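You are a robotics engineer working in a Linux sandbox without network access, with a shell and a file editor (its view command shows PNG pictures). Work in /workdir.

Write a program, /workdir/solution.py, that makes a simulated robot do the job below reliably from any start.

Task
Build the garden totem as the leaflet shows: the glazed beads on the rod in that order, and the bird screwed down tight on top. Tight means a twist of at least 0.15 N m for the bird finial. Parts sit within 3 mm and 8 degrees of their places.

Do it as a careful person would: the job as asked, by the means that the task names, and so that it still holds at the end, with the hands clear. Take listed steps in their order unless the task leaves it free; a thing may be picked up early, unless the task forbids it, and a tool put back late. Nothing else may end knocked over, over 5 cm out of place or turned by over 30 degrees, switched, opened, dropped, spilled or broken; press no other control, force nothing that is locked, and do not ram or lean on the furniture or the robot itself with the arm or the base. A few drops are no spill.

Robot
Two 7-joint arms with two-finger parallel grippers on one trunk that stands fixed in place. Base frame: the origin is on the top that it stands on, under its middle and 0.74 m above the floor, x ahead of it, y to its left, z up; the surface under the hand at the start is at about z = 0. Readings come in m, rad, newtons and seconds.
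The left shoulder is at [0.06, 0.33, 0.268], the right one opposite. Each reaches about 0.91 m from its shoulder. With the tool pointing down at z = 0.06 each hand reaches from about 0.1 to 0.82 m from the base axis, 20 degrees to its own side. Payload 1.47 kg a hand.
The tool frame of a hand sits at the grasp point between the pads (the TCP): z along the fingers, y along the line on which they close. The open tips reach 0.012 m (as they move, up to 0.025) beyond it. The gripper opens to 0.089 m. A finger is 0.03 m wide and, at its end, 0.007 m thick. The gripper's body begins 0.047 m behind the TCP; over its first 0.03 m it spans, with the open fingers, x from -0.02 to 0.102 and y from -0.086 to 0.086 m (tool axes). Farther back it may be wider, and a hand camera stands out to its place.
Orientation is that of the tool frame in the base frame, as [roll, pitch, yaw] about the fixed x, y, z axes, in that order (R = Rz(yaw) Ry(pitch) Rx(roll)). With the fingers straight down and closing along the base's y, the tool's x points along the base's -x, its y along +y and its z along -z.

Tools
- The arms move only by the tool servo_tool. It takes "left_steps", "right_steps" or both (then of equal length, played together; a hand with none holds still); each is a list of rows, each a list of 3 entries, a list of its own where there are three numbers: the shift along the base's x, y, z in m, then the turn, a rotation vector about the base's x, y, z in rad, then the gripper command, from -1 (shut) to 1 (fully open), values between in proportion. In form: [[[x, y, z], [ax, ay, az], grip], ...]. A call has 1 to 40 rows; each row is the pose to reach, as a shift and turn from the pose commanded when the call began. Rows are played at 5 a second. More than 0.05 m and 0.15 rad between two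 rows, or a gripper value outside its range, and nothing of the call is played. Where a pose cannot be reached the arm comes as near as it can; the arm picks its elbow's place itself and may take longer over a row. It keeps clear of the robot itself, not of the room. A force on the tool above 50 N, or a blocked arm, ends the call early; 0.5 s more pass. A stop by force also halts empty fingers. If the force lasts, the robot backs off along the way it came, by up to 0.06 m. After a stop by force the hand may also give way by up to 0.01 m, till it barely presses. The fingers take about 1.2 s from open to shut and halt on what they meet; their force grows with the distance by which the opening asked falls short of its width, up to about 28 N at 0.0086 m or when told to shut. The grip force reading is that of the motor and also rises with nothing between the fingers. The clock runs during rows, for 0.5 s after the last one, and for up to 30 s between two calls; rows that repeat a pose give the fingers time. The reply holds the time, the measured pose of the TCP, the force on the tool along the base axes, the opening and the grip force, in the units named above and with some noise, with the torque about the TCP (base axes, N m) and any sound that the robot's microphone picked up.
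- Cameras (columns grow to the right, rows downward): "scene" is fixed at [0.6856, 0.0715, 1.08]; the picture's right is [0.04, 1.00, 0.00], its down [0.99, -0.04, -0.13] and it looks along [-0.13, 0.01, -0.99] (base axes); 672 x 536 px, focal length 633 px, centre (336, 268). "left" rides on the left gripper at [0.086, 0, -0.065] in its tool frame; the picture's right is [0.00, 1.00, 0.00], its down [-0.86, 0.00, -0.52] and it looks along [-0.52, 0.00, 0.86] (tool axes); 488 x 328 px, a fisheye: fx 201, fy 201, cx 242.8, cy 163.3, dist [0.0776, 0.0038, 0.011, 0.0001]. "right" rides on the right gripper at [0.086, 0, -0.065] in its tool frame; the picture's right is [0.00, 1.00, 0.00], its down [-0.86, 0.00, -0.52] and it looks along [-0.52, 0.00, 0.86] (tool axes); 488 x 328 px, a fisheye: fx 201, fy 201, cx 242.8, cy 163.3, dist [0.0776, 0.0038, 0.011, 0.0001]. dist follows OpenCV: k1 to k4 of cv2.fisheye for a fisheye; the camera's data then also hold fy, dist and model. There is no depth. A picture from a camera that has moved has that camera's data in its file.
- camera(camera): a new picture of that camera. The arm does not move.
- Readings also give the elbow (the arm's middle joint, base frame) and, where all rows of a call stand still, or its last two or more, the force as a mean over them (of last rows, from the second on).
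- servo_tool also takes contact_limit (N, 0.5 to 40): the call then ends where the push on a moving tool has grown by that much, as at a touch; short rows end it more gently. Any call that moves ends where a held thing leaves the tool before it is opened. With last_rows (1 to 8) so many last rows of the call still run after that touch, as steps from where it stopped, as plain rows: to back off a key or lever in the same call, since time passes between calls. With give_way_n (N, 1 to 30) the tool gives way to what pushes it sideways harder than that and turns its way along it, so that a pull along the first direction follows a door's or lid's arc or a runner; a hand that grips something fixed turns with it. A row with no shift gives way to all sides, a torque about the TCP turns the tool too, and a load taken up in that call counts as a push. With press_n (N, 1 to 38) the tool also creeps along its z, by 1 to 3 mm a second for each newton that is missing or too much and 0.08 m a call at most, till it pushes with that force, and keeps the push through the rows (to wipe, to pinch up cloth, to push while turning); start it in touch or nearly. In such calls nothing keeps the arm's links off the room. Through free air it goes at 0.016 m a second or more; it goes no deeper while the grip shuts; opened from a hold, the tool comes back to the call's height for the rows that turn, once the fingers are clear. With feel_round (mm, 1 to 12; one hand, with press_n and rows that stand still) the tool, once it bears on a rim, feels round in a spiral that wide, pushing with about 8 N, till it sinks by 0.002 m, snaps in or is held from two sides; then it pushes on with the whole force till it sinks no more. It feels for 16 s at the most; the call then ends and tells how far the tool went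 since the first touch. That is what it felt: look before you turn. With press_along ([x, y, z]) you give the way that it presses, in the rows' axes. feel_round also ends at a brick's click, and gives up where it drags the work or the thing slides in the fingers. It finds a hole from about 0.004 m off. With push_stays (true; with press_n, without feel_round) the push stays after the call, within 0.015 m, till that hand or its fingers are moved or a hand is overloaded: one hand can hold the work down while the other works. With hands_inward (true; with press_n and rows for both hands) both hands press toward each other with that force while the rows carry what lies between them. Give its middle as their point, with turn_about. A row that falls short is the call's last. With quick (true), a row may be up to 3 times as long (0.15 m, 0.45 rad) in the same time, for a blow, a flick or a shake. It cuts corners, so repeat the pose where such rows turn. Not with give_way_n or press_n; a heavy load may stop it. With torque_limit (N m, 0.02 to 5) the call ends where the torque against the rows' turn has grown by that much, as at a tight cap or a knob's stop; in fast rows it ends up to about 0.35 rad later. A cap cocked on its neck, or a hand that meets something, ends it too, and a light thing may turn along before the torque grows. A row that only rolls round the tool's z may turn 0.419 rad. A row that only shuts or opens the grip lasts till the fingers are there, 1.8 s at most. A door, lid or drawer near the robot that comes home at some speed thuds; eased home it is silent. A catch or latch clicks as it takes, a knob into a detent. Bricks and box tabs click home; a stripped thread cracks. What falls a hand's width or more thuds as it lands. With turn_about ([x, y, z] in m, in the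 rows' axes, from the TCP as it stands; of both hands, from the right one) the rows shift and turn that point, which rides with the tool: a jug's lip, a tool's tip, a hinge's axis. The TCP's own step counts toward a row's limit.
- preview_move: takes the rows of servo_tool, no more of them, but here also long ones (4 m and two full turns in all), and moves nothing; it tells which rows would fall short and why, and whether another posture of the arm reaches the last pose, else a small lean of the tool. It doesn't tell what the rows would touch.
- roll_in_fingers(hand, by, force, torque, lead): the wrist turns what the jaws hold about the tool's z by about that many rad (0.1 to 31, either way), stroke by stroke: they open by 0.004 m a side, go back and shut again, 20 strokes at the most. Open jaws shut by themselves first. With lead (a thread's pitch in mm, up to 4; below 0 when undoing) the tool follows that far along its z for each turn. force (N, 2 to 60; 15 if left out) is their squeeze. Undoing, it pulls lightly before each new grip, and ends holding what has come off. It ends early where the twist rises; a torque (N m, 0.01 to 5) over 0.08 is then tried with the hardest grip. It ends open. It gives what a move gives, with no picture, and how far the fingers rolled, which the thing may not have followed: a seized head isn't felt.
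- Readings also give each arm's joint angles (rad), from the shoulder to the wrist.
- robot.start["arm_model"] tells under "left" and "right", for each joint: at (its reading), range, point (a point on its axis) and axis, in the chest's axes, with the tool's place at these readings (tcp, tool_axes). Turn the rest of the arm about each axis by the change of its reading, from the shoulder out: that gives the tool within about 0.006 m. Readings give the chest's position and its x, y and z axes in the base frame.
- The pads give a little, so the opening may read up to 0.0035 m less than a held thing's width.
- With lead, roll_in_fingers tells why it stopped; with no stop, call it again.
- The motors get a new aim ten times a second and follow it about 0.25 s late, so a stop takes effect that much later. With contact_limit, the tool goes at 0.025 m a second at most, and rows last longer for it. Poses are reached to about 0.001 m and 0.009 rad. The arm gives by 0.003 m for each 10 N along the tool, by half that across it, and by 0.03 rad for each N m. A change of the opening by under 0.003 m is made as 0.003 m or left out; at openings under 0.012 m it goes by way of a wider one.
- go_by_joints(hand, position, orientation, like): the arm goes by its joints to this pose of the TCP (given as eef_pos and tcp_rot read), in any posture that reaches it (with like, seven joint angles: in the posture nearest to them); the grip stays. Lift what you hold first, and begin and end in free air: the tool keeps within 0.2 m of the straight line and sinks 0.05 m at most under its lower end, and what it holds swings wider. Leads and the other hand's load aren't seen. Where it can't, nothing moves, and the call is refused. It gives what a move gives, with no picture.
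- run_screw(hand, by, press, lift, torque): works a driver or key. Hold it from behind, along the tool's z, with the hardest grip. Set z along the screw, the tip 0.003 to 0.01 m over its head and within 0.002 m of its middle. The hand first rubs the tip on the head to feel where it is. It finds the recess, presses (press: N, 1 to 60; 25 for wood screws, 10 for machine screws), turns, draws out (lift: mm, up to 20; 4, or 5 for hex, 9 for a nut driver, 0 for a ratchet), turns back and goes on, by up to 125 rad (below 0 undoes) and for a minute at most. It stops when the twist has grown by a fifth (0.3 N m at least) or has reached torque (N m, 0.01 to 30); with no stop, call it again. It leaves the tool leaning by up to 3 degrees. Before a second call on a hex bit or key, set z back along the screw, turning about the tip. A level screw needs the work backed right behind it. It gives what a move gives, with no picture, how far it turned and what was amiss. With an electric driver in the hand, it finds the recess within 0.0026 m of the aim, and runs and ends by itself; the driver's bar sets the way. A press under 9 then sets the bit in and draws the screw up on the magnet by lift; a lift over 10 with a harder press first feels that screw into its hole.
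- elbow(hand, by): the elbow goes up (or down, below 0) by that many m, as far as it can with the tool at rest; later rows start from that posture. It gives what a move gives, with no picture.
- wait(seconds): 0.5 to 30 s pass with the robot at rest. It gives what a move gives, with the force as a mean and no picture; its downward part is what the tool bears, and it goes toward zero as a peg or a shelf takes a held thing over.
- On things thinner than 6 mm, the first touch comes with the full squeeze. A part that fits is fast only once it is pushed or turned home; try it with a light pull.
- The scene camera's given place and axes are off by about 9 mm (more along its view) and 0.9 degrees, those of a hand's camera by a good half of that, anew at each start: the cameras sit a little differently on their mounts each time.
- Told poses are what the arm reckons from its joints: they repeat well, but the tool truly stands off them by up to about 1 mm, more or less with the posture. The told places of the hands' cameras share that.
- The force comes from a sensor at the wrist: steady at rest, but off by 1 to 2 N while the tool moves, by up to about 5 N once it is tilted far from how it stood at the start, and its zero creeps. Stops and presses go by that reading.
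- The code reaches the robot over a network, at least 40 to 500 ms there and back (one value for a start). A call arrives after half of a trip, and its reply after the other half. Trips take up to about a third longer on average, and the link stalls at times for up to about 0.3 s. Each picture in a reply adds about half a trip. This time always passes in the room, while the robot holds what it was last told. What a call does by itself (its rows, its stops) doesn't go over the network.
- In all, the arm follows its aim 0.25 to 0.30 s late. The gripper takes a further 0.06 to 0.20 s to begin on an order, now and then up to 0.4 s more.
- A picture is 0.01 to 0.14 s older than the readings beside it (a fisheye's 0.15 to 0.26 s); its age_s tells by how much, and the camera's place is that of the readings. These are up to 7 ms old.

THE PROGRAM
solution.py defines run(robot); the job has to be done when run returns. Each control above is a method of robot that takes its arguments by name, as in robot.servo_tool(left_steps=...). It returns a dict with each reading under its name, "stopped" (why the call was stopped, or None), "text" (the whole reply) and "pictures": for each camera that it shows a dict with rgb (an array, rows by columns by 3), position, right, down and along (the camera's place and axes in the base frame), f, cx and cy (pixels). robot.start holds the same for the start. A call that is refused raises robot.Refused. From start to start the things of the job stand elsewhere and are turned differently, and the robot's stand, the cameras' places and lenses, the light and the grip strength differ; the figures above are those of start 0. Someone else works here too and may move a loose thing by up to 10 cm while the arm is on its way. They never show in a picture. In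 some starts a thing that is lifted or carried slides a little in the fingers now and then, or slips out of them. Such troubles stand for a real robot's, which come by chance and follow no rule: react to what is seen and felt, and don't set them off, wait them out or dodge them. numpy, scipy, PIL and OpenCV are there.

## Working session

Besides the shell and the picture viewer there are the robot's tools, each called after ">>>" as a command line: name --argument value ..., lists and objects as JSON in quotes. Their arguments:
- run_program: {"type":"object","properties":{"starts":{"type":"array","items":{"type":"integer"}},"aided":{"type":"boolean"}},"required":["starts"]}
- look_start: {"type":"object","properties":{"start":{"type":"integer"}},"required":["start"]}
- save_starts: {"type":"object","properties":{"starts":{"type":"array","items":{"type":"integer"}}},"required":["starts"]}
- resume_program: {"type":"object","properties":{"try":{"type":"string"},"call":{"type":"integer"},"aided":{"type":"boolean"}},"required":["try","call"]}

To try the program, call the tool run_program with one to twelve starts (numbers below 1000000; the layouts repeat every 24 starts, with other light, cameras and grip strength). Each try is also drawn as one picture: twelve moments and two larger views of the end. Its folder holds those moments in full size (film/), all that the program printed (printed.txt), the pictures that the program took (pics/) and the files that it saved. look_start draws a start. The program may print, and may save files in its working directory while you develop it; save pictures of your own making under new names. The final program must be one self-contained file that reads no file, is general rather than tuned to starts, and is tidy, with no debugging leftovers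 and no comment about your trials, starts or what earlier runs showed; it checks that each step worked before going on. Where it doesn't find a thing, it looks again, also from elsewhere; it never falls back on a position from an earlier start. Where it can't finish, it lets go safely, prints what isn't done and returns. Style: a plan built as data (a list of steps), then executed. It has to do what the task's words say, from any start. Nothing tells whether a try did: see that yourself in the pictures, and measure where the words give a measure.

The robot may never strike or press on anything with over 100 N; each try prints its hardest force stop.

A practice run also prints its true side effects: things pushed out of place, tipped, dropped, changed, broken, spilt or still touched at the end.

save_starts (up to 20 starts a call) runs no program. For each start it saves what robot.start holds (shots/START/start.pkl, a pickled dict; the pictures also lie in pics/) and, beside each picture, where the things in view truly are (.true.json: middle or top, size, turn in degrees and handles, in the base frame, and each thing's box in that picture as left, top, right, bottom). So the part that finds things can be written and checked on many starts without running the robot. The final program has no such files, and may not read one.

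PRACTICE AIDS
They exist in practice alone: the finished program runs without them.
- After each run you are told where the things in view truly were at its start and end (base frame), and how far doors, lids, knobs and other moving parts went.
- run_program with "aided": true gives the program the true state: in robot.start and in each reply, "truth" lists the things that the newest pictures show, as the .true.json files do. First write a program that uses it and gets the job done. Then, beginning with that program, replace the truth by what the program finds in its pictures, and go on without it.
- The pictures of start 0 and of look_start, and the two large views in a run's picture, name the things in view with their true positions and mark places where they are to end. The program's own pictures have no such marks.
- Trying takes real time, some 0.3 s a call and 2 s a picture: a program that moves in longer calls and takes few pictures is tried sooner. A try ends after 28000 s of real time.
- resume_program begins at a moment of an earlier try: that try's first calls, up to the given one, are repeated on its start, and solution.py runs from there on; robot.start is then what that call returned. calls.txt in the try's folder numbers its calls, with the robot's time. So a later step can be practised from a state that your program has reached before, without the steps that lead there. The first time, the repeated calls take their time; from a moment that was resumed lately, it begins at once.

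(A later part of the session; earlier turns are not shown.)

```bash
cd /workdir && cat src/10_geometry.py src/20_things.py
```

```text
import numpy as np
import cv2
from scipy.ndimage import map_coordinates
from scipy.sparse.csgraph import dijkstra
from scipy.spatial.transform import Rotation

UP = np.array([0.0, 0.0, 1.0])
MM = 0.001


class Trouble(Exception):
    """An attempt did not work; the step may be tried again."""


class OutOfReach(Trouble):
    """An arm has no posture or no clear way for what is asked; nothing has moved."""


# ---------------------------------------------------------------- geometry

def unit(v):
    v = np.asarray(v, float)
    return v / np.maximum(np.linalg.norm(v, axis=-1, keepdims=True), 1e-12)


def turn(vector):
    return Rotation.from_rotvec(vector).as_matrix()


def turn_vector(matrix):
    return Rotation.from_matrix(matrix).as_rotvec()


def angle_between(a, b):
    return float(np.arccos(np.clip(unit(a) @ unit(b), -1, 1)))


def swing(a, b):
    """The shortest turn that takes direction a to direction b."""
    axis = np.cross(a, b)
    if np.linalg.norm(axis) < 1e-9:
        axis = np.cross(a, [0.36, 0.48, 0.8])
    return turn(unit(axis) * angle_between(a, b))


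def grid(xs, ys, zs):
    return np.stack(np.meshgrid(xs, ys, zs), -1).reshape(-1, 3)


def spread_directions(count):
    """Directions spread evenly over the sphere."""
    z = 1 - 2 * (np.arange(count) + 0.5) / count
    angle = np.arange(count) * np.pi * (3 - np.sqrt(5))
    return np.c_[np.sqrt(1 - z * z) * np.cos(angle), np.sqrt(1 - z * z) * np.sin(angle), z]


def leaning(heading, lean):
    """Tool axes with the fingers leaning toward a heading; the camera is on the low side for lean > 0."""
    z = np.array([np.sin(lean) * np.cos(heading), np.sin(lean) * np.sin(heading), -np.cos(lean)])
    y = np.array([-np.sin(heading), np.cos(heading), 0.0])
    return np.column_stack([np.cross(y, z), y, z])


class Pose:
    """A place p with axes R."""

    def __init__(self, p, R=np.eye(3)):
        self.p, self.R = np.array(p, float), np.array(R, float)

    def __matmul__(self, other):
        return Pose(self.p + self.R @ other.p, self.R @ other.R)

    def inverse(self):
        return Pose(-self.R.T @ self.p, self.R.T)

    def shifted(self, by):
        return Pose(self.p + by, self.R)

    def outward(self, points):
        return np.asarray(points) @ self.R.T + self.p

    def inward(self, points):
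        return (np.asarray(points) - self.p) @ self.R

    def toward(self, other, share):
        return Pose(self.p + share * (other.p - self.p), turn(share * turn_vector(other.R @ self.R.T)) @ self.R)

    @property
    def axis(self):
        return self.R[:, 2]

    @property
    def tilt(self):
        return angle_between(self.axis, UP)


# ---------------------------------------------------------------- the things of the job

class Turned:
    """A convex solid of revolution about z, from (height, radius) pairs in mm."""

    def __init__(self, rings):
        self.z, self.r = np.array(rings, float).T * MM
        angle = np.linspace(0, 2 * np.pi, 48, endpoint=False)
        self.points = np.vstack([np.c_[r * np.cos(angle), r * np.sin(angle), np.full(48, z)]
                                 for z, r in zip(self.z, self.r)])

    def reach(self, directions):
        sideways = np.hypot(directions[:, 0], directions[:, 1])
        return (np.outer(directions[:, 2], self.z) + np.outer(sideways, self.r)).max(1)

    def gap(self, points):
        sideways, z = np.hypot(points[..., 0], points[..., 1]), points[..., 2]
        gap = np.maximum(self.z[0] - z, z - self.z[-1])
        for z0, r0, (out, up) in zip(self.z, self.r, unit(np.c_[np.diff(self.z), -np.diff(self.r)])):
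            gap = np.maximum(gap, out * (sideways - r0) + up * (z - z0))
        return gap


class Ellipsoid:
    """An ellipsoid in the xz plane: middle and half axes in mm, nose-up pitch in degrees."""

    def __init__(self, x, z, pitch, half_axes):
        self.middle = np.array([x, 0, z]) * MM
        self.axes = turn([0, -np.radians(pitch), 0]) @ np.diag(half_axes) * MM
        self.points = self.middle + spread_directions(400) @ self.axes.T

    def reach(self, directions):
        return directions @ self.middle + np.linalg.norm(directions @ self.axes, axis=1)

    def gap(self, points):
        local, half_axes = points - self.middle, np.linalg.norm(self.axes, axis=0)
        return np.maximum((np.linalg.norm(local @ np.linalg.inv(self.axes).T, axis=-1) - 1) * half_axes.min(),
                          np.linalg.norm(local, axis=-1) - half_axes.max())


class Shape:
    """A thing as convex solids, its glaze (an OpenCV hue band and least saturation) and the height it is widest at."""

    def __init__(self, solids, glaze, waist=0.0):
        self.solids, self.glaze, self.waist = solids, glaze, waist
        self.points = np.vstack([solid.points for solid in solids])
        self.height = np.ptp(self.points[:, 2])
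        self.radius = np.hypot(self.points[:, 0], self.points[:, 1]).max()
        self.bound = np.linalg.norm(self.points, axis=1).max()

    def depth(self, R):
        """How far the shape reaches below its middle when it is turned by R."""
        return -(self.points @ R[2]).min()

    def gap(self, points):
        """At least how far points in the shape's own axes are from it."""
        gap = np.linalg.norm(points, axis=-1) - self.bound
        near = gap < 0.03
        gap[near] = np.maximum(gap[near], np.minimum.reduce([solid.gap(points[near]) for solid in self.solids]))
        return gap


def bead(upper_rings, glaze):
    """A bead that is the same either way up."""
    return Shape([Turned([(-z, r) for z, r in upper_rings[::-1]] + upper_rings)], glaze)


SHAPES = {
    "drum": bead([(12, 27.8), (16, 26.6), (19, 24.4)], (100, 122, 70)),
    "disc": bead([(3, 29.1), (6, 28.4), (8, 26.3)], "grey"),
    "ball": bead([(4, 23.6), (10, 22.6), (15, 20.6), (18, 18.3), (20, 15)], (5, 14, 160)),
    "fluted": bead([(4, 27.5), (7, 26.5), (9, 24.3)], (30, 70, 65)),
    "cone": Shape([Turned([(-16.5, 23.3), (-14, 24.8), (-10, 25), (-4, 23.2), (5, 18.7), (16.5, 12.1)])],
                  (172, 4, 130), waist=-0.0105),
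    "barrel": bead([(3, 17.7), (8, 17), (11, 15.7), (13, 13.5)], (17, 30, 165)),
    "lozenge": bead([(2, 25.3), (9, 20), (17, 11.6)], (126, 155, 70)),
    "bird": Shape([Turned([(-27, 13.6), (-25.5, 14.6), (-14.2, 14.6), (-12.7, 13.6)]),
                   Ellipsoid(-0.1, 1.2, 12.7, [23.7, 13, 13.9]),
                   Ellipsoid(15.7, 17.7, 0, [9.05, 9.05, 9.05]),
                   Ellipsoid(-24, 5, -29.2, [11.5, 6.6, 3.2])], (74, 98, 70)),
}
FOOT = Shape([Turned([(12, 73.9), (37, 73.9), (39, 72.7)])], "grey")
BENCH = np.array([[-0.63, -0.645], [0.63, 0.185]])      # corners in the board's axes; furniture stands behind it
BOARD = np.array([0.31, 0.14, 0.012])                   # half length, half width, height
FOOT_RADIUS, FOOT_RIM, FOOT_TOP = 0.075, 0.042, 0.044   # the beads rest on a washer
ROD_RADIUS, ROD_TOP = 0.004, 0.228
LEAFLET = np.array([0.21, 0.0965, 0.265])               # half width, half depth, height; it faces its own +y
PARTS_TOP = 0.055                                       # loose parts lie below this height
```

```bash
cd /workdir && cat src/30_vision.py src/35_survey.py
```

```text
# ---------------------------------------------------------------- pictures

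class Camera:
    """One of the robot's cameras, with its offset from the told place as far as that is known."""

    def __init__(self, robot, name):
        self.robot, self.name, self.mount = robot, name, Pose([0, 0, 0])

    def view(self):
        return View(self.robot.camera(camera=self.name)["pictures"][self.name], self)


class View:
    """One picture, with masks for the kinds of surface in it."""

    def __init__(self, picture, camera):
        self.rgb = np.ascontiguousarray(picture["rgb"])
        axes = np.column_stack([picture["right"], picture["down"], picture["along"]])
        self.told = Pose(picture["position"], Rotation.from_matrix(axes).as_matrix())
        self.camera = camera
        self.focal = np.array([picture["f"], picture.get("fy", picture["f"])])
        self.centre = np.array([picture["cx"], picture["cy"]])
        self.fisheye = picture.get("model") == "fisheye"
        self.angles = np.linspace(0, 1.5, 1500)
        self.radii = (self.angles * np.polyval(np.r_[picture["dist"][::-1], 1], self.angles ** 2)
                      if self.fisheye else np.tan(self.angles))
        smooth = cv2.GaussianBlur(self.rgb, (0, 0), 0.7)
        self.hsv = cv2.cvtColor(smooth, cv2.COLOR_RGB2HSV)
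        logs = np.log(smooth.astype(np.float32) + 1)
        light, warmth = logs[..., 1], logs[..., 0] - logs[..., 2]
        plain = np.abs(light - (logs[..., 0] + logs[..., 2]) / 2) < 0.11
        brown = plain & (warmth > 0.33) & (warmth < 0.85) & (self.hsv[..., 2] > 60)
        warmth -= np.percentile(warmth[brown], 75) - 0.04 if brown.sum() > 500 else 0.5
        bench = plain & (np.abs(warmth) < 0.14) & (self.hsv[..., 2] > 40)
        light = light - (np.percentile(light[bench], 92) if bench.sum() > 500 else 5.2)
        grey = plain & (warmth < -0.14) & (warmth > -0.7) & (self.hsv[..., 2] > 48)
        self.masks = {"bench": bench, "wood": bench & (light > -0.42), "board": bench & (light <= -0.42),
                      "grey": grey, "white": grey & (light > -0.38), "stone": grey & (light < -0.2)}

    @property
    def pose(self):
        return self.told @ self.camera.mount

    def rays(self, pixels):
        """Directions of pixels in the camera's own axes."""
        flat = (pixels - self.centre) / self.focal
        angle = np.interp(np.linalg.norm(flat, axis=-1, keepdims=True), self.radii, self.angles)
        return np.concatenate([unit(flat) * np.sin(angle), np.cos(angle)], -1)

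    def pixels_of_rays(self, rays):
        angle = np.arctan2(np.linalg.norm(rays[..., :2], axis=-1, keepdims=True), rays[..., 2:])
        return self.centre + self.focal * unit(rays[..., :2]) * np.interp(angle, self.angles, self.radii)

    def pixels(self, points):
        return self.pixels_of_rays(self.pose.inward(points))

    def on_level(self, pixels, z):
        """Where the pixels' rays meet the height z."""
        pose = self.pose
        rays = self.rays(pixels) @ pose.R.T
        return pose.p + rays * (z - pose.p[2]) / np.minimum(rays[..., 2:], -1e-3)

    def shows(self, pixels, border=4):
        """Which pixels lie in the picture, off the lens's dark rim and the gripper's body."""
        height, width = self.rgb.shape[:2]
        inside = ((pixels > border) & (pixels < [width - 1 - border, height - 1 - border])).all(-1)
        if self.fisheye:
            inside &= (np.linalg.norm(pixels - self.centre, axis=-1) < 0.46 * width) & (pixels[..., 1] < 0.89 * height)
        return inside

    def sample(self, image, pixels, order=1):
        return map_coordinates(image, [pixels[..., 1], pixels[..., 0]], order=order, mode="nearest", output=float)

    def mask(self, glaze):
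        """Pixels of a named kind of surface, or of a hue band with a least saturation."""
        if glaze not in self.masks:
            hue, saturation, value = np.moveaxis(self.hsv, -1, 0)
            low, high, least = glaze
            self.masks[glaze] = ((hue.astype(int) - low) % 180 <= (high - low) % 180) & (saturation > least) & (value > 30)
        return self.masks[glaze].view(np.uint8)

    def finds(self, glaze, points):
        """Which points lie on pixels of a glaze."""
        pixels = self.pixels(points)
        shown = self.shows(pixels)
        at = np.rint(pixels * shown[..., None]).astype(int)
        return shown & (self.mask(glaze)[at[..., 1], at[..., 0]] > 0)


# ---------------------------------------------------------------- fitting a shape's outline

def outline(view, shape, pose, spacing=2.5):
    """The shape's outline in a view: rays and outward normals in camera axes, and the solid that each touches."""
    local = view.pose.inverse() @ pose
    frame = swing(UP, unit(local.p))
    hulls = []
    for solid in shape.solids:
        points = local.outward(solid.points) @ frame
        flat = (points[:, :2] / np.maximum(points[:, 2:], 1e-3)).astype(np.float32)
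        corners = cv2.convexHull(flat)[:, 0].astype(float)
        sides = np.roll(corners, -1, 0) - corners
        hulls.append((corners, sides, unit(sides[:, ::-1] * [1, -1])))
    rays, normals, owners = [], [], []
    for k, (corners, sides, outward) in enumerate(hulls):
        way = np.r_[0, np.cumsum(np.linalg.norm(sides, axis=1))]
        count = int(np.clip(way[-1] * view.focal[0] / spacing, 16, 120))
        at = (np.arange(count) + 0.5) * way[-1] / count
        side = np.searchsorted(way, at) - 1
        flat = corners[side] + unit(sides[side]) * (at - way[side])[:, None]
        free = np.ones(count, bool)
        for j, (other, _, facing) in enumerate(hulls):
            if j != k:
                free &= ((flat[:, None] - other) * facing).sum(-1).max(1) > 1.5 / view.focal[0]
        flat, facing = flat[free], outward[side][free]
        rays.append(unit(np.c_[flat, np.ones(len(flat))]) @ frame.T)
        normals.append(unit(np.c_[facing, -(facing * flat).sum(1)]) @ frame.T)
        owners.append(np.full(len(flat), k))
    return np.vstack(rays), np.vstack(normals), np.concatenate(owners)


class Edges:
    """The edge found in a view along a shape's expected outline, as planes through the camera."""

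    def __init__(self, view, shape, pose, search, held=False):
        rays, normals, owners = outline(view, shape, pose)
        pixels = view.pixels_of_rays(rays)
        across = unit(view.pixels_of_rays(rays + 1e-3 * normals) - pixels)
        offsets = np.arange(-search - 2.5, search + 2.6, 0.5)
        glazed = view.sample(view.mask(shape.glaze), pixels[:, None] + across[:, None] * offsets[:, None])
        windows = np.lib.stride_tricks.sliding_window_view(glazed, 11, axis=1)
        step = windows[..., :5].mean(-1) - windows[..., 6:].mean(-1)
        best = np.argmax(step - 0.15 * (offsets[5:-5] / search) ** 2, axis=1)
        found = pixels + across * offsets[5:-5][best, None]
        fine = np.arange(-3, 3.01, 0.25)
        for _ in range(2):
            line = found[:, None] + across[:, None] * fine[:, None]
            colours = np.stack([view.sample(view.rgb[..., k], line) for k in range(3)], -1)
            outside = colours[:, -3:].mean(1)
            contrast = colours[:, :3].mean(1) - outside
            share = ((colours - outside[:, None]) * contrast[:, None]).sum(-1) / ((contrast ** 2).sum(1) + 1)[:, None]
            found = found + across * np.clip(np.clip(share, 0, 1).sum(1) * 0.25 - 3.125, -1.2, 1.2)[:, None]
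        visible = view.shows(pixels) & view.shows(found)
        if not held:
            visible &= outside.max(1) > 36
        good = visible & (step[np.arange(len(best)), best] > 0.55) & (np.linalg.norm(contrast, axis=1) > 12)
        measured = view.rays(found[good])
        self.view, self.expected, self.visible = view, len(rays), int(visible.sum())
        self.normals = unit(normals[good] - measured * (normals[good] * measured).sum(1, keepdims=True))
        self.owners = owners[good]

    def misses(self, shape, pose, mount):
        """By how many pixels each found edge lies outside the shape."""
        camera = pose.inverse() @ self.view.told @ mount
        normals = self.normals @ camera.R.T
        reach = np.zeros(len(normals))
        for k, solid in enumerate(shape.solids):
            reach[self.owners == k] = solid.reach(normals[self.owners == k])
        return (normals @ camera.p - reach) * self.view.focal[0] / np.linalg.norm(camera.p)


def nudged(pose, change):
    """A pose shifted along and turned about its own axes."""
    return pose @ Pose(change[:3], turn(change[3:]))


def least_change(misses, spreads, rounds=3, scale=0.5):
    """Robust least squares for a small change whose terms are expected to be about as large as `spreads`."""
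    free = np.flatnonzero(spreads)
    change, basis = np.zeros(len(spreads)), np.diag(spreads)[free]
    for _ in range(rounds):
        now = misses(change)
        slopes = np.array([(misses(change + 1e-3 * b) - now) * 1e3 for b in basis])
        weighted = slopes / (1 + (now / scale) ** 2)
        step = np.linalg.solve(weighted @ slopes.T + np.eye(len(free)), weighted @ now + change[free] / spreads[free])
        change = change - step @ basis
    return change


class Fit:
    """A shape's pose, fitted to its outline in some views. `spreads` tells how free each term of the pose is."""

    def __init__(self, shape, pose, views, spreads, searches=(8, 4, 2.5), held=False):
        self.shape, self.pose = shape, pose
        for search in searches:
            self.edges = [Edges(view, shape, self.pose, search, held) for view in views]
            self.pose = nudged(self.pose, least_change(lambda c: self.misses(nudged(self.pose, c)),
                                                       np.array(spreads), scale=search / 5))
        agreed = np.array([(1 / (1 + (e.misses(shape, self.pose, e.view.camera.mount) / 0.8) ** 2)).sum()
                           for e in self.edges])
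        expected = np.array([max(e.visible, 0.6 * e.expected, 1) for e in self.edges])
        self.quality, self.worst = agreed.sum() / expected.sum(), (agreed / expected).min()

    def misses(self, pose):
        return np.concatenate([e.misses(self.shape, pose, e.view.camera.mount) for e in self.edges])


# ---------------------------------------------------------------- finding the board, the leaflet and the foot

def flat_pose(x, y, yaw):
    return Pose([x, y, 0], turn([0, 0, yaw]))


def rectangle_rim(middle, half_a, half_b):
    """Points round a rectangle, and the outward direction at each."""
    points, outward = [], []
    for out, along in ((half_a, half_b), (half_b, half_a)):
        share = np.linspace(-0.88, 0.88, int(np.linalg.norm(along) / 0.02))[:, None]
        for side in (-1, 1):
            points.append(middle + side * np.array(out) + share * along)
            outward.append(np.tile(side * unit(out), (len(share), 1)))
    return np.vstack(points), np.vstack(outward)


CIRCLE = np.c_[np.cos(np.arange(24) * np.pi / 12), np.sin(np.arange(24) * np.pi / 12), np.zeros(24)]
RIMS = {   # rim points, outward directions, what lies inside the rim, what lies outside it
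    "board": (*rectangle_rim(UP * BOARD[2], BOARD * [1, 0, 0], BOARD * [0, 1, 0]), "board", "wood"),
    "leaflet": (*rectangle_rim(UP * LEAFLET[2] / 2, LEAFLET * [1, 0, 0], LEAFLET * [0, -1, 0.5]), "white", "bench"),
    "foot": (CIRCLE * FOOT_RADIUS + UP * 0.03, CIRCLE, "stone", "board"),
}


def find_rim(name, views, about, spans, step, finest):
    """Search a grid of places round a pose, ever finer, for a thing's rim; gives its pose and the rim's share seen."""
    rim, outward, inner, outer = RIMS[name]
    arm = np.abs(rim[:, 0]).max()
    while True:
        steps = np.array([step, step, 1.5 * step / arm])
        counts = np.ceil(np.array(spans) / steps - 1e-6)
        places = grid(*[np.arange(-n, n + 1) * size for n, size in zip(counts, steps)])
        turns = about.R @ turn(places[:, 2:] * UP)
        middles = about.outward(places * [1, 1, 0])[:, None]
        inside, outside = (middles + (rim + side * max(0.8 * step, finest) * outward) @ turns.transpose(0, 2, 1)
                           for side in (-1, 1))
        score = sum((view.finds(inner, inside) & view.finds(outer, outside)).mean(1) for view in views)
        best = places[np.argmax(score)]
        near = (np.abs(places - best) <= 2.1 * steps).all(1) & (score >= 0.95 * score.max())
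        about = about @ flat_pose(*places[near].mean(0))
        if step < 0.6 * finest:
            return about, score.max()
        spans, step = 1.5 * steps * (counts > 0), step / 2
```

```bash
cd /workdir && cat src/37_parts.py src/40_room.py src/50_chain.py
```

```text
# ---------------------------------------------------------------- finding the parts in pictures

def sightings(view, name, room):
    """Patches with a part's glaze and about its size: where each lies, and how well it suits."""
    shape, eye = SHAPES[name], view.pose.p
    mask = view.mask("white" if shape.glaze == "grey" else shape.glaze)
    mask = cv2.morphologyEx(mask, cv2.MORPH_OPEN, np.ones((3, 3), np.uint8))
    found = []
    for contour in cv2.findContours(mask, cv2.RETR_LIST, cv2.CHAIN_APPROX_NONE)[0]:
        if len(contour) < 20 or cv2.contourArea(contour, oriented=True) > 0:
            continue
        rays = view.rays(contour[:, 0].astype(float))
        frame = swing(UP, rays.mean(0))
        rays = rays @ frame
        flat = (rays[:, :2] / np.maximum(rays[:, 2:], 0.1)).astype(np.float32)
        middle, sides, _ = cv2.minAreaRect(flat)
        place = view.on_level(view.pixels_of_rays(frame @ np.r_[middle, 1]), 0.027)
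        distance = np.linalg.norm(place - eye)
        length, width = (np.sort(sides)[::-1] + 1 / view.focal[0]) * distance
        fill = cv2.contourArea(flat) / max(sides[0] * sides[1], 1e-9)
        size = length / (shape.radius + shape.bound)
        if (0.65 < size < 1.35 and width > 0.45 * max(length, shape.height) and fill > 0.4
                and room.on_bench(place) and not room.hidden(eye, place)):
            found.append((place, fill * (1.2 - 2 * abs(size - 1)) / (0.5 + distance)))
    return found


def likely_places(name, views, room):
    """Where a part may lie by the views, the likeliest place first."""
    left, places = [s for view in views for s in sightings(view, name, room)], []
    while left:
        points, scores = (np.array(column) for column in zip(*left))
        near = np.linalg.norm(points[:, None] - points, axis=-1) < 0.035
        group = near[np.argmax(near @ scores)]
        places.append(np.average(points[group], axis=0, weights=scores[group] ** 3))
        left = [sighting for sighting, taken in zip(left, group) if not taken]
    return places


def crossing(name, views, about, room):
    """Where the sight lines to a part cross, near an expected place."""
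    weights, pulls = 0.003 * np.eye(3), 0.003 * about
    for view in views:
        places = [place for place, _ in sightings(view, name, room) if np.linalg.norm(place - about) < 0.04]
        if places:
            line = unit(places[0] - view.pose.p)
            across = np.eye(3) - np.outer(line, line)
            weights, pulls = weights + across, pulls + across @ places[0]
    return np.linalg.solve(weights, pulls)


def resting_turns(name):
    """The ways a part may have come to rest, roughly."""
    headings = turn(np.arange(12)[:, None] * np.pi / 6 * UP)
    if name == "bird":
        return [heading @ turn([roll, 0, 0]) for heading in headings for roll in (-np.pi / 2, 0, np.pi / 2)]
    turns = [np.eye(3)] + list(headings[::2] @ turn([0.4, 0, 0]))
    if name == "cone":
        return turns + list(headings @ turn([2.0, 0, 0])) + [turn([np.pi, 0, 0])]
    return turns + list(headings[:6] @ turn([np.pi / 2, 0, 0]))


def standing_fit(name, views, place, room, searches=(8, 4, 2.5)):
    """The fit of a bead that stands on the table or the board."""
    shape = SHAPES[name]
    level = room.support(place, 0.0) + shape.height / 2
    return Fit(shape, Pose([*place[:2], level]), views, [0.01, 0.01, 0.0005, 0, 0, 0], searches)


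def resting_fit(name, views, about, room):
    """The best fit of a loose part near a place, however it lies."""
    shape, place = SHAPES[name], crossing(name, views, about, room)
    spreads = [0.01, 0.01, 0.01, 0.3, 0.3, 0.3 if name == "bird" else 0]
    rough = [Fit(shape, Pose(place, R), views, spreads, (9, 5)) for R in resting_turns(name)]
    rough.sort(key=lambda fit: -fit.quality)
    best = max((Fit(shape, fit.pose, views, spreads, (5, 3, 2.5)) for fit in rough[:3]), key=lambda fit: fit.quality)
    if name != "bird":
        standing = standing_fit(name, views, best.pose.p, room)
        level_ground = room.support(best.pose.p, shape.radius) is not None
        if standing.quality > (0.85 if level_ground and abs(best.pose.axis[2]) > 0.8 else 0.97) * best.quality:
            return standing
    return best


def fit_mount(camera, views, marks, searches):
    """Fit a camera's mount together with the places of marks (shape and pose pairs); gives the marks anew."""
    def changed(change):
        shifts = np.c_[change[6:].reshape(-1, 2), np.zeros(len(marks))]
        return nudged(camera.mount, change[:6]), [(s, pose.shifted(by)) for (s, pose), by in zip(marks, shifts)]

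    def misses(change):
        mount, moved = changed(change)
        drift = np.r_[mount.p, turn_vector(mount.R)] / spreads[:6]
        return np.concatenate([0.3 * drift] + [e.misses(*mark, mount) for mark, row in zip(moved, edges) for e in row])

    spreads = np.array([0.005, 0.005, 0.008, 0.01, 0.01, 0.01] + [0.01] * 2 * len(marks))
    for search in searches:
        edges = [[Edges(view, shape, pose, search) for view in views] for shape, pose in marks]
        edges = [[e for e in row if len(e.normals) > 0.3 * e.expected] for row in edges]
        camera.mount, marks = changed(least_change(misses, spreads, scale=search / 5))
    return marks


# ---------------------------------------------------------------- what is where

def cylinder_gap(points, radius, low, high):
    """Distance from points to a cylinder about the z axis; negative inside."""
    side = np.hypot(points[..., 0], points[..., 1]) - radius
    end = np.maximum(low - points[..., 2], points[..., 2] - high)
    return np.hypot(np.maximum(side, 0), np.maximum(end, 0)) + np.minimum(np.maximum(side, end), 0)


def box_gap(points, low, high):
    """Distance from points to a box along the axes; negative inside."""
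    over = np.maximum(np.subtract(low, points), np.subtract(points, high))
    return np.linalg.norm(np.maximum(over, 0), axis=-1) + np.minimum(over.max(-1), 0)


class Room:
    """The places of all things. The board's y axis points to the bench's front edge."""

    def __init__(self):
        self.board = self.foot = self.leaflet = None
        self.back = -BENCH[0, 1]
        self.leaflet_doubt = 0.02
        self.loose = {}
        self.stack = []

    def seat(self, name):
        """Where the middle of a part sits on the rod."""
        below = self.stack[:self.stack.index(name)] if name in self.stack else self.stack
        return self.foot.p + UP * (FOOT_TOP + sum(SHAPES[n].height for n in below) + SHAPES[name].height / 2)

    def support(self, p, reach):
        """Height of the surface round a point, or None where the board's edge lies within reach of it."""
        outside = (np.abs(self.board.inward(p)[:2]) - BOARD[:2]).max()
        return None if abs(outside) < reach else 0.0 if outside > 0 else BOARD[2]

    def on_bench(self, p):
        return box_gap(self.board.inward(p)[..., :2], *BENCH) < 0.02

    def ground_gap(self, points):
        """Distance to the table and the board."""
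        half = BOARD + [3 * MM, 3 * MM, 0]
        return np.minimum(points[..., 2], box_gap(self.board.inward(points), -half, half))

    def totem_gap(self, points):
        local = points - self.foot.p
        gap = np.minimum(cylinder_gap(local, FOOT_RADIUS, 0, FOOT_RIM), cylinder_gap(local, ROD_RADIUS, 0, ROD_TOP))
        for name in self.stack:
            shape, local = SHAPES[name], points - self.seat(name)
            gap = np.minimum(gap, cylinder_gap(local, shape.radius, -0.03, 0.037) if name == "bird" else shape.gap(local))
        return gap

    def leaflet_gap(self, points):
        u, v, w = np.moveaxis(self.leaflet.inward(points), -1, 0)
        face = unit([LEAFLET[2], 2 * LEAFLET[1]])
        slope = np.maximum((v - LEAFLET[1]) * face[0] + w * face[1], 0)
        return np.maximum(box_gap(np.stack([u, v, w], -1), -LEAFLET, LEAFLET), slope)

    def furniture_gap(self, points):
        """Distance to the leaflet and to what stands behind the bench."""
        return np.minimum(self.leaflet_gap(points) - self.leaflet_doubt, self.board.inward(points)[..., 1] + self.back)

    def parts_gap(self, points, skip=None):
        """Distance to the loose parts, less an allowance for how well they are known."""
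        gap = np.ones(points.shape[:-1])
        for name, pose in self.loose.items():
            if name != skip:
                gap = np.minimum(gap, SHAPES[name].gap(pose.inward(points)) - 3 * MM)
        return gap

    def hidden(self, eyes, target, clearance=0.0):
        """From which places the leaflet or the totem is in the way of a look at the target."""
        line = target + np.linspace(0, 1, 60)[:, None] * (np.asarray(eyes)[..., None, :] - target)
        return np.minimum(self.leaflet_gap(line), self.totem_gap(line)).min(-1) <= clearance


# ---------------------------------------------------------------- arm kinematics

class Chain:
    """Kinematics of one arm from the robot's own description, for many postures at once."""

    SEEDS = np.array([[0.0, 0.2, 0.0, 1.7, 0.0, 1.2, 0.0],
                      [1.2, -0.6, -0.9, 2.0, -0.5, 1.5, 0.0],
                      [-1.2, -0.4, 1.0, 2.0, 0.4, 1.4, 0.0],
                      [-0.5, 0.7, 0.8, 1.5, -0.6, 1.3, 0.0],
                      [0.4, 0.6, -0.6, 1.5, 0.5, 1.3, 0.0]])

    def __init__(self, model, chest):
        self.at = np.array(model["at"])
        self.low, self.high = np.array(model["range"]).T
        self.points = np.array(model["point"]) + chest
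        self.axes = unit(model["axis"])
        self.ends = np.vstack([self.points[1:], np.array(model["tcp"]) + chest])
        self.tool = Rotation.from_matrix(np.array(model["tool_axes"]).T).as_matrix()
        self.skew = np.cross(np.eye(3)[None], self.axes[:, None])
        self.shoulder = self.points[0]

    def forward(self, q):
        """Tool places, tool axes, joint points and joint axes for rows of joint angles."""
        change = (q - self.at)[:, :, None, None]
        R, p = np.broadcast_to(np.eye(3), (len(q), 3, 3)), np.broadcast_to(self.shoulder, (len(q), 3))
        points, axes = [], []
        for j, K in enumerate(self.skew):
            points.append(p)
            axes.append(R @ self.axes[j])
            R = R @ (np.eye(3) + np.sin(change[:, j]) * K + (1 - np.cos(change[:, j])) * (K @ K))
            p = p + R @ (self.ends[j] - self.points[j])
        return p, R @ self.tool, np.stack(points, 1), np.stack(axes, 1)

    def follow(self, q, p_goal, R_goal, rounds, turret=(-np.pi, np.pi)):
        """Least joint motion from q to the goals, the first joint within `turret`; also tells which were reached."""
        q = q.copy()
        for k in range(rounds + 1):
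            p, R, points, axes = self.forward(q)
            miss = np.hstack([p_goal - p, 0.3 * turn_vector(R_goal @ R.transpose(0, 2, 1))])
            if k == rounds:
                return q, np.linalg.norm(miss, axis=1) < 0.5 * MM
            J = np.concatenate([np.cross(axes, p[:, None] - points), 0.3 * axes], 2)
            J[(q[:, 0] <= turret[0]) | (q[:, 0] >= turret[1]), 0] = 0
            step = (J @ np.linalg.solve(J.transpose(0, 2, 1) @ J + 1e-4 * np.eye(6), miss[..., None]))[..., 0]
            q += step * np.minimum(1, 0.4 / np.maximum(np.abs(step).max(1, keepdims=True), 1e-9))
            q[:, :6] = np.clip(q[:, :6], self.low[:6], self.high[:6])
            q[:, 0] = np.clip(q[:, 0], *turret)

    def postures(self, poses, near, turret):
        """Several postures for each tool pose: the joint angles, and the number of the pose each belongs to."""
        p = np.array([pose.p for pose in poses])
        R = np.array([pose.R for pose in poses])
        reach = p - 0.25 * R[:, :, 2] - self.shoulder
        q = np.tile(np.vstack([self.SEEDS, near]), (len(poses), 1, 1))
        q[:, :-1, 0] += (self.axes[0, 2] * np.arctan2(reach[:, 1], reach[:, 0]))[:, None]
        q[..., 2] += q[..., 0] - np.clip(q[..., 0], *turret)
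        q[..., 0] = np.clip(q[..., 0], turret[0] + 0.05, turret[1] - 0.05)
        owner = np.repeat(np.arange(len(poses)), q.shape[1])
        q, p, R = q.reshape(-1, 7), p[owner], R[owner]
        _, now, _, axes = self.forward(q)
        q[:, 6] += np.arctan2((np.cross(now[:, :, 1], R[:, :, 1]) * axes[:, 6]).sum(1),
                              (now[:, :, 1] * R[:, :, 1]).sum(1))
        q, reached = self.follow(q, p, R, 16, turret)
        q[:, 6] = (q[:, 6] + np.pi) % (2 * np.pi) - np.pi
        return q[reached], owner[reached]

    def spare(self, q):
        """How far the joints are from the nearest end of their range."""
        return np.minimum(q - self.low, self.high - q).min(-1)
```

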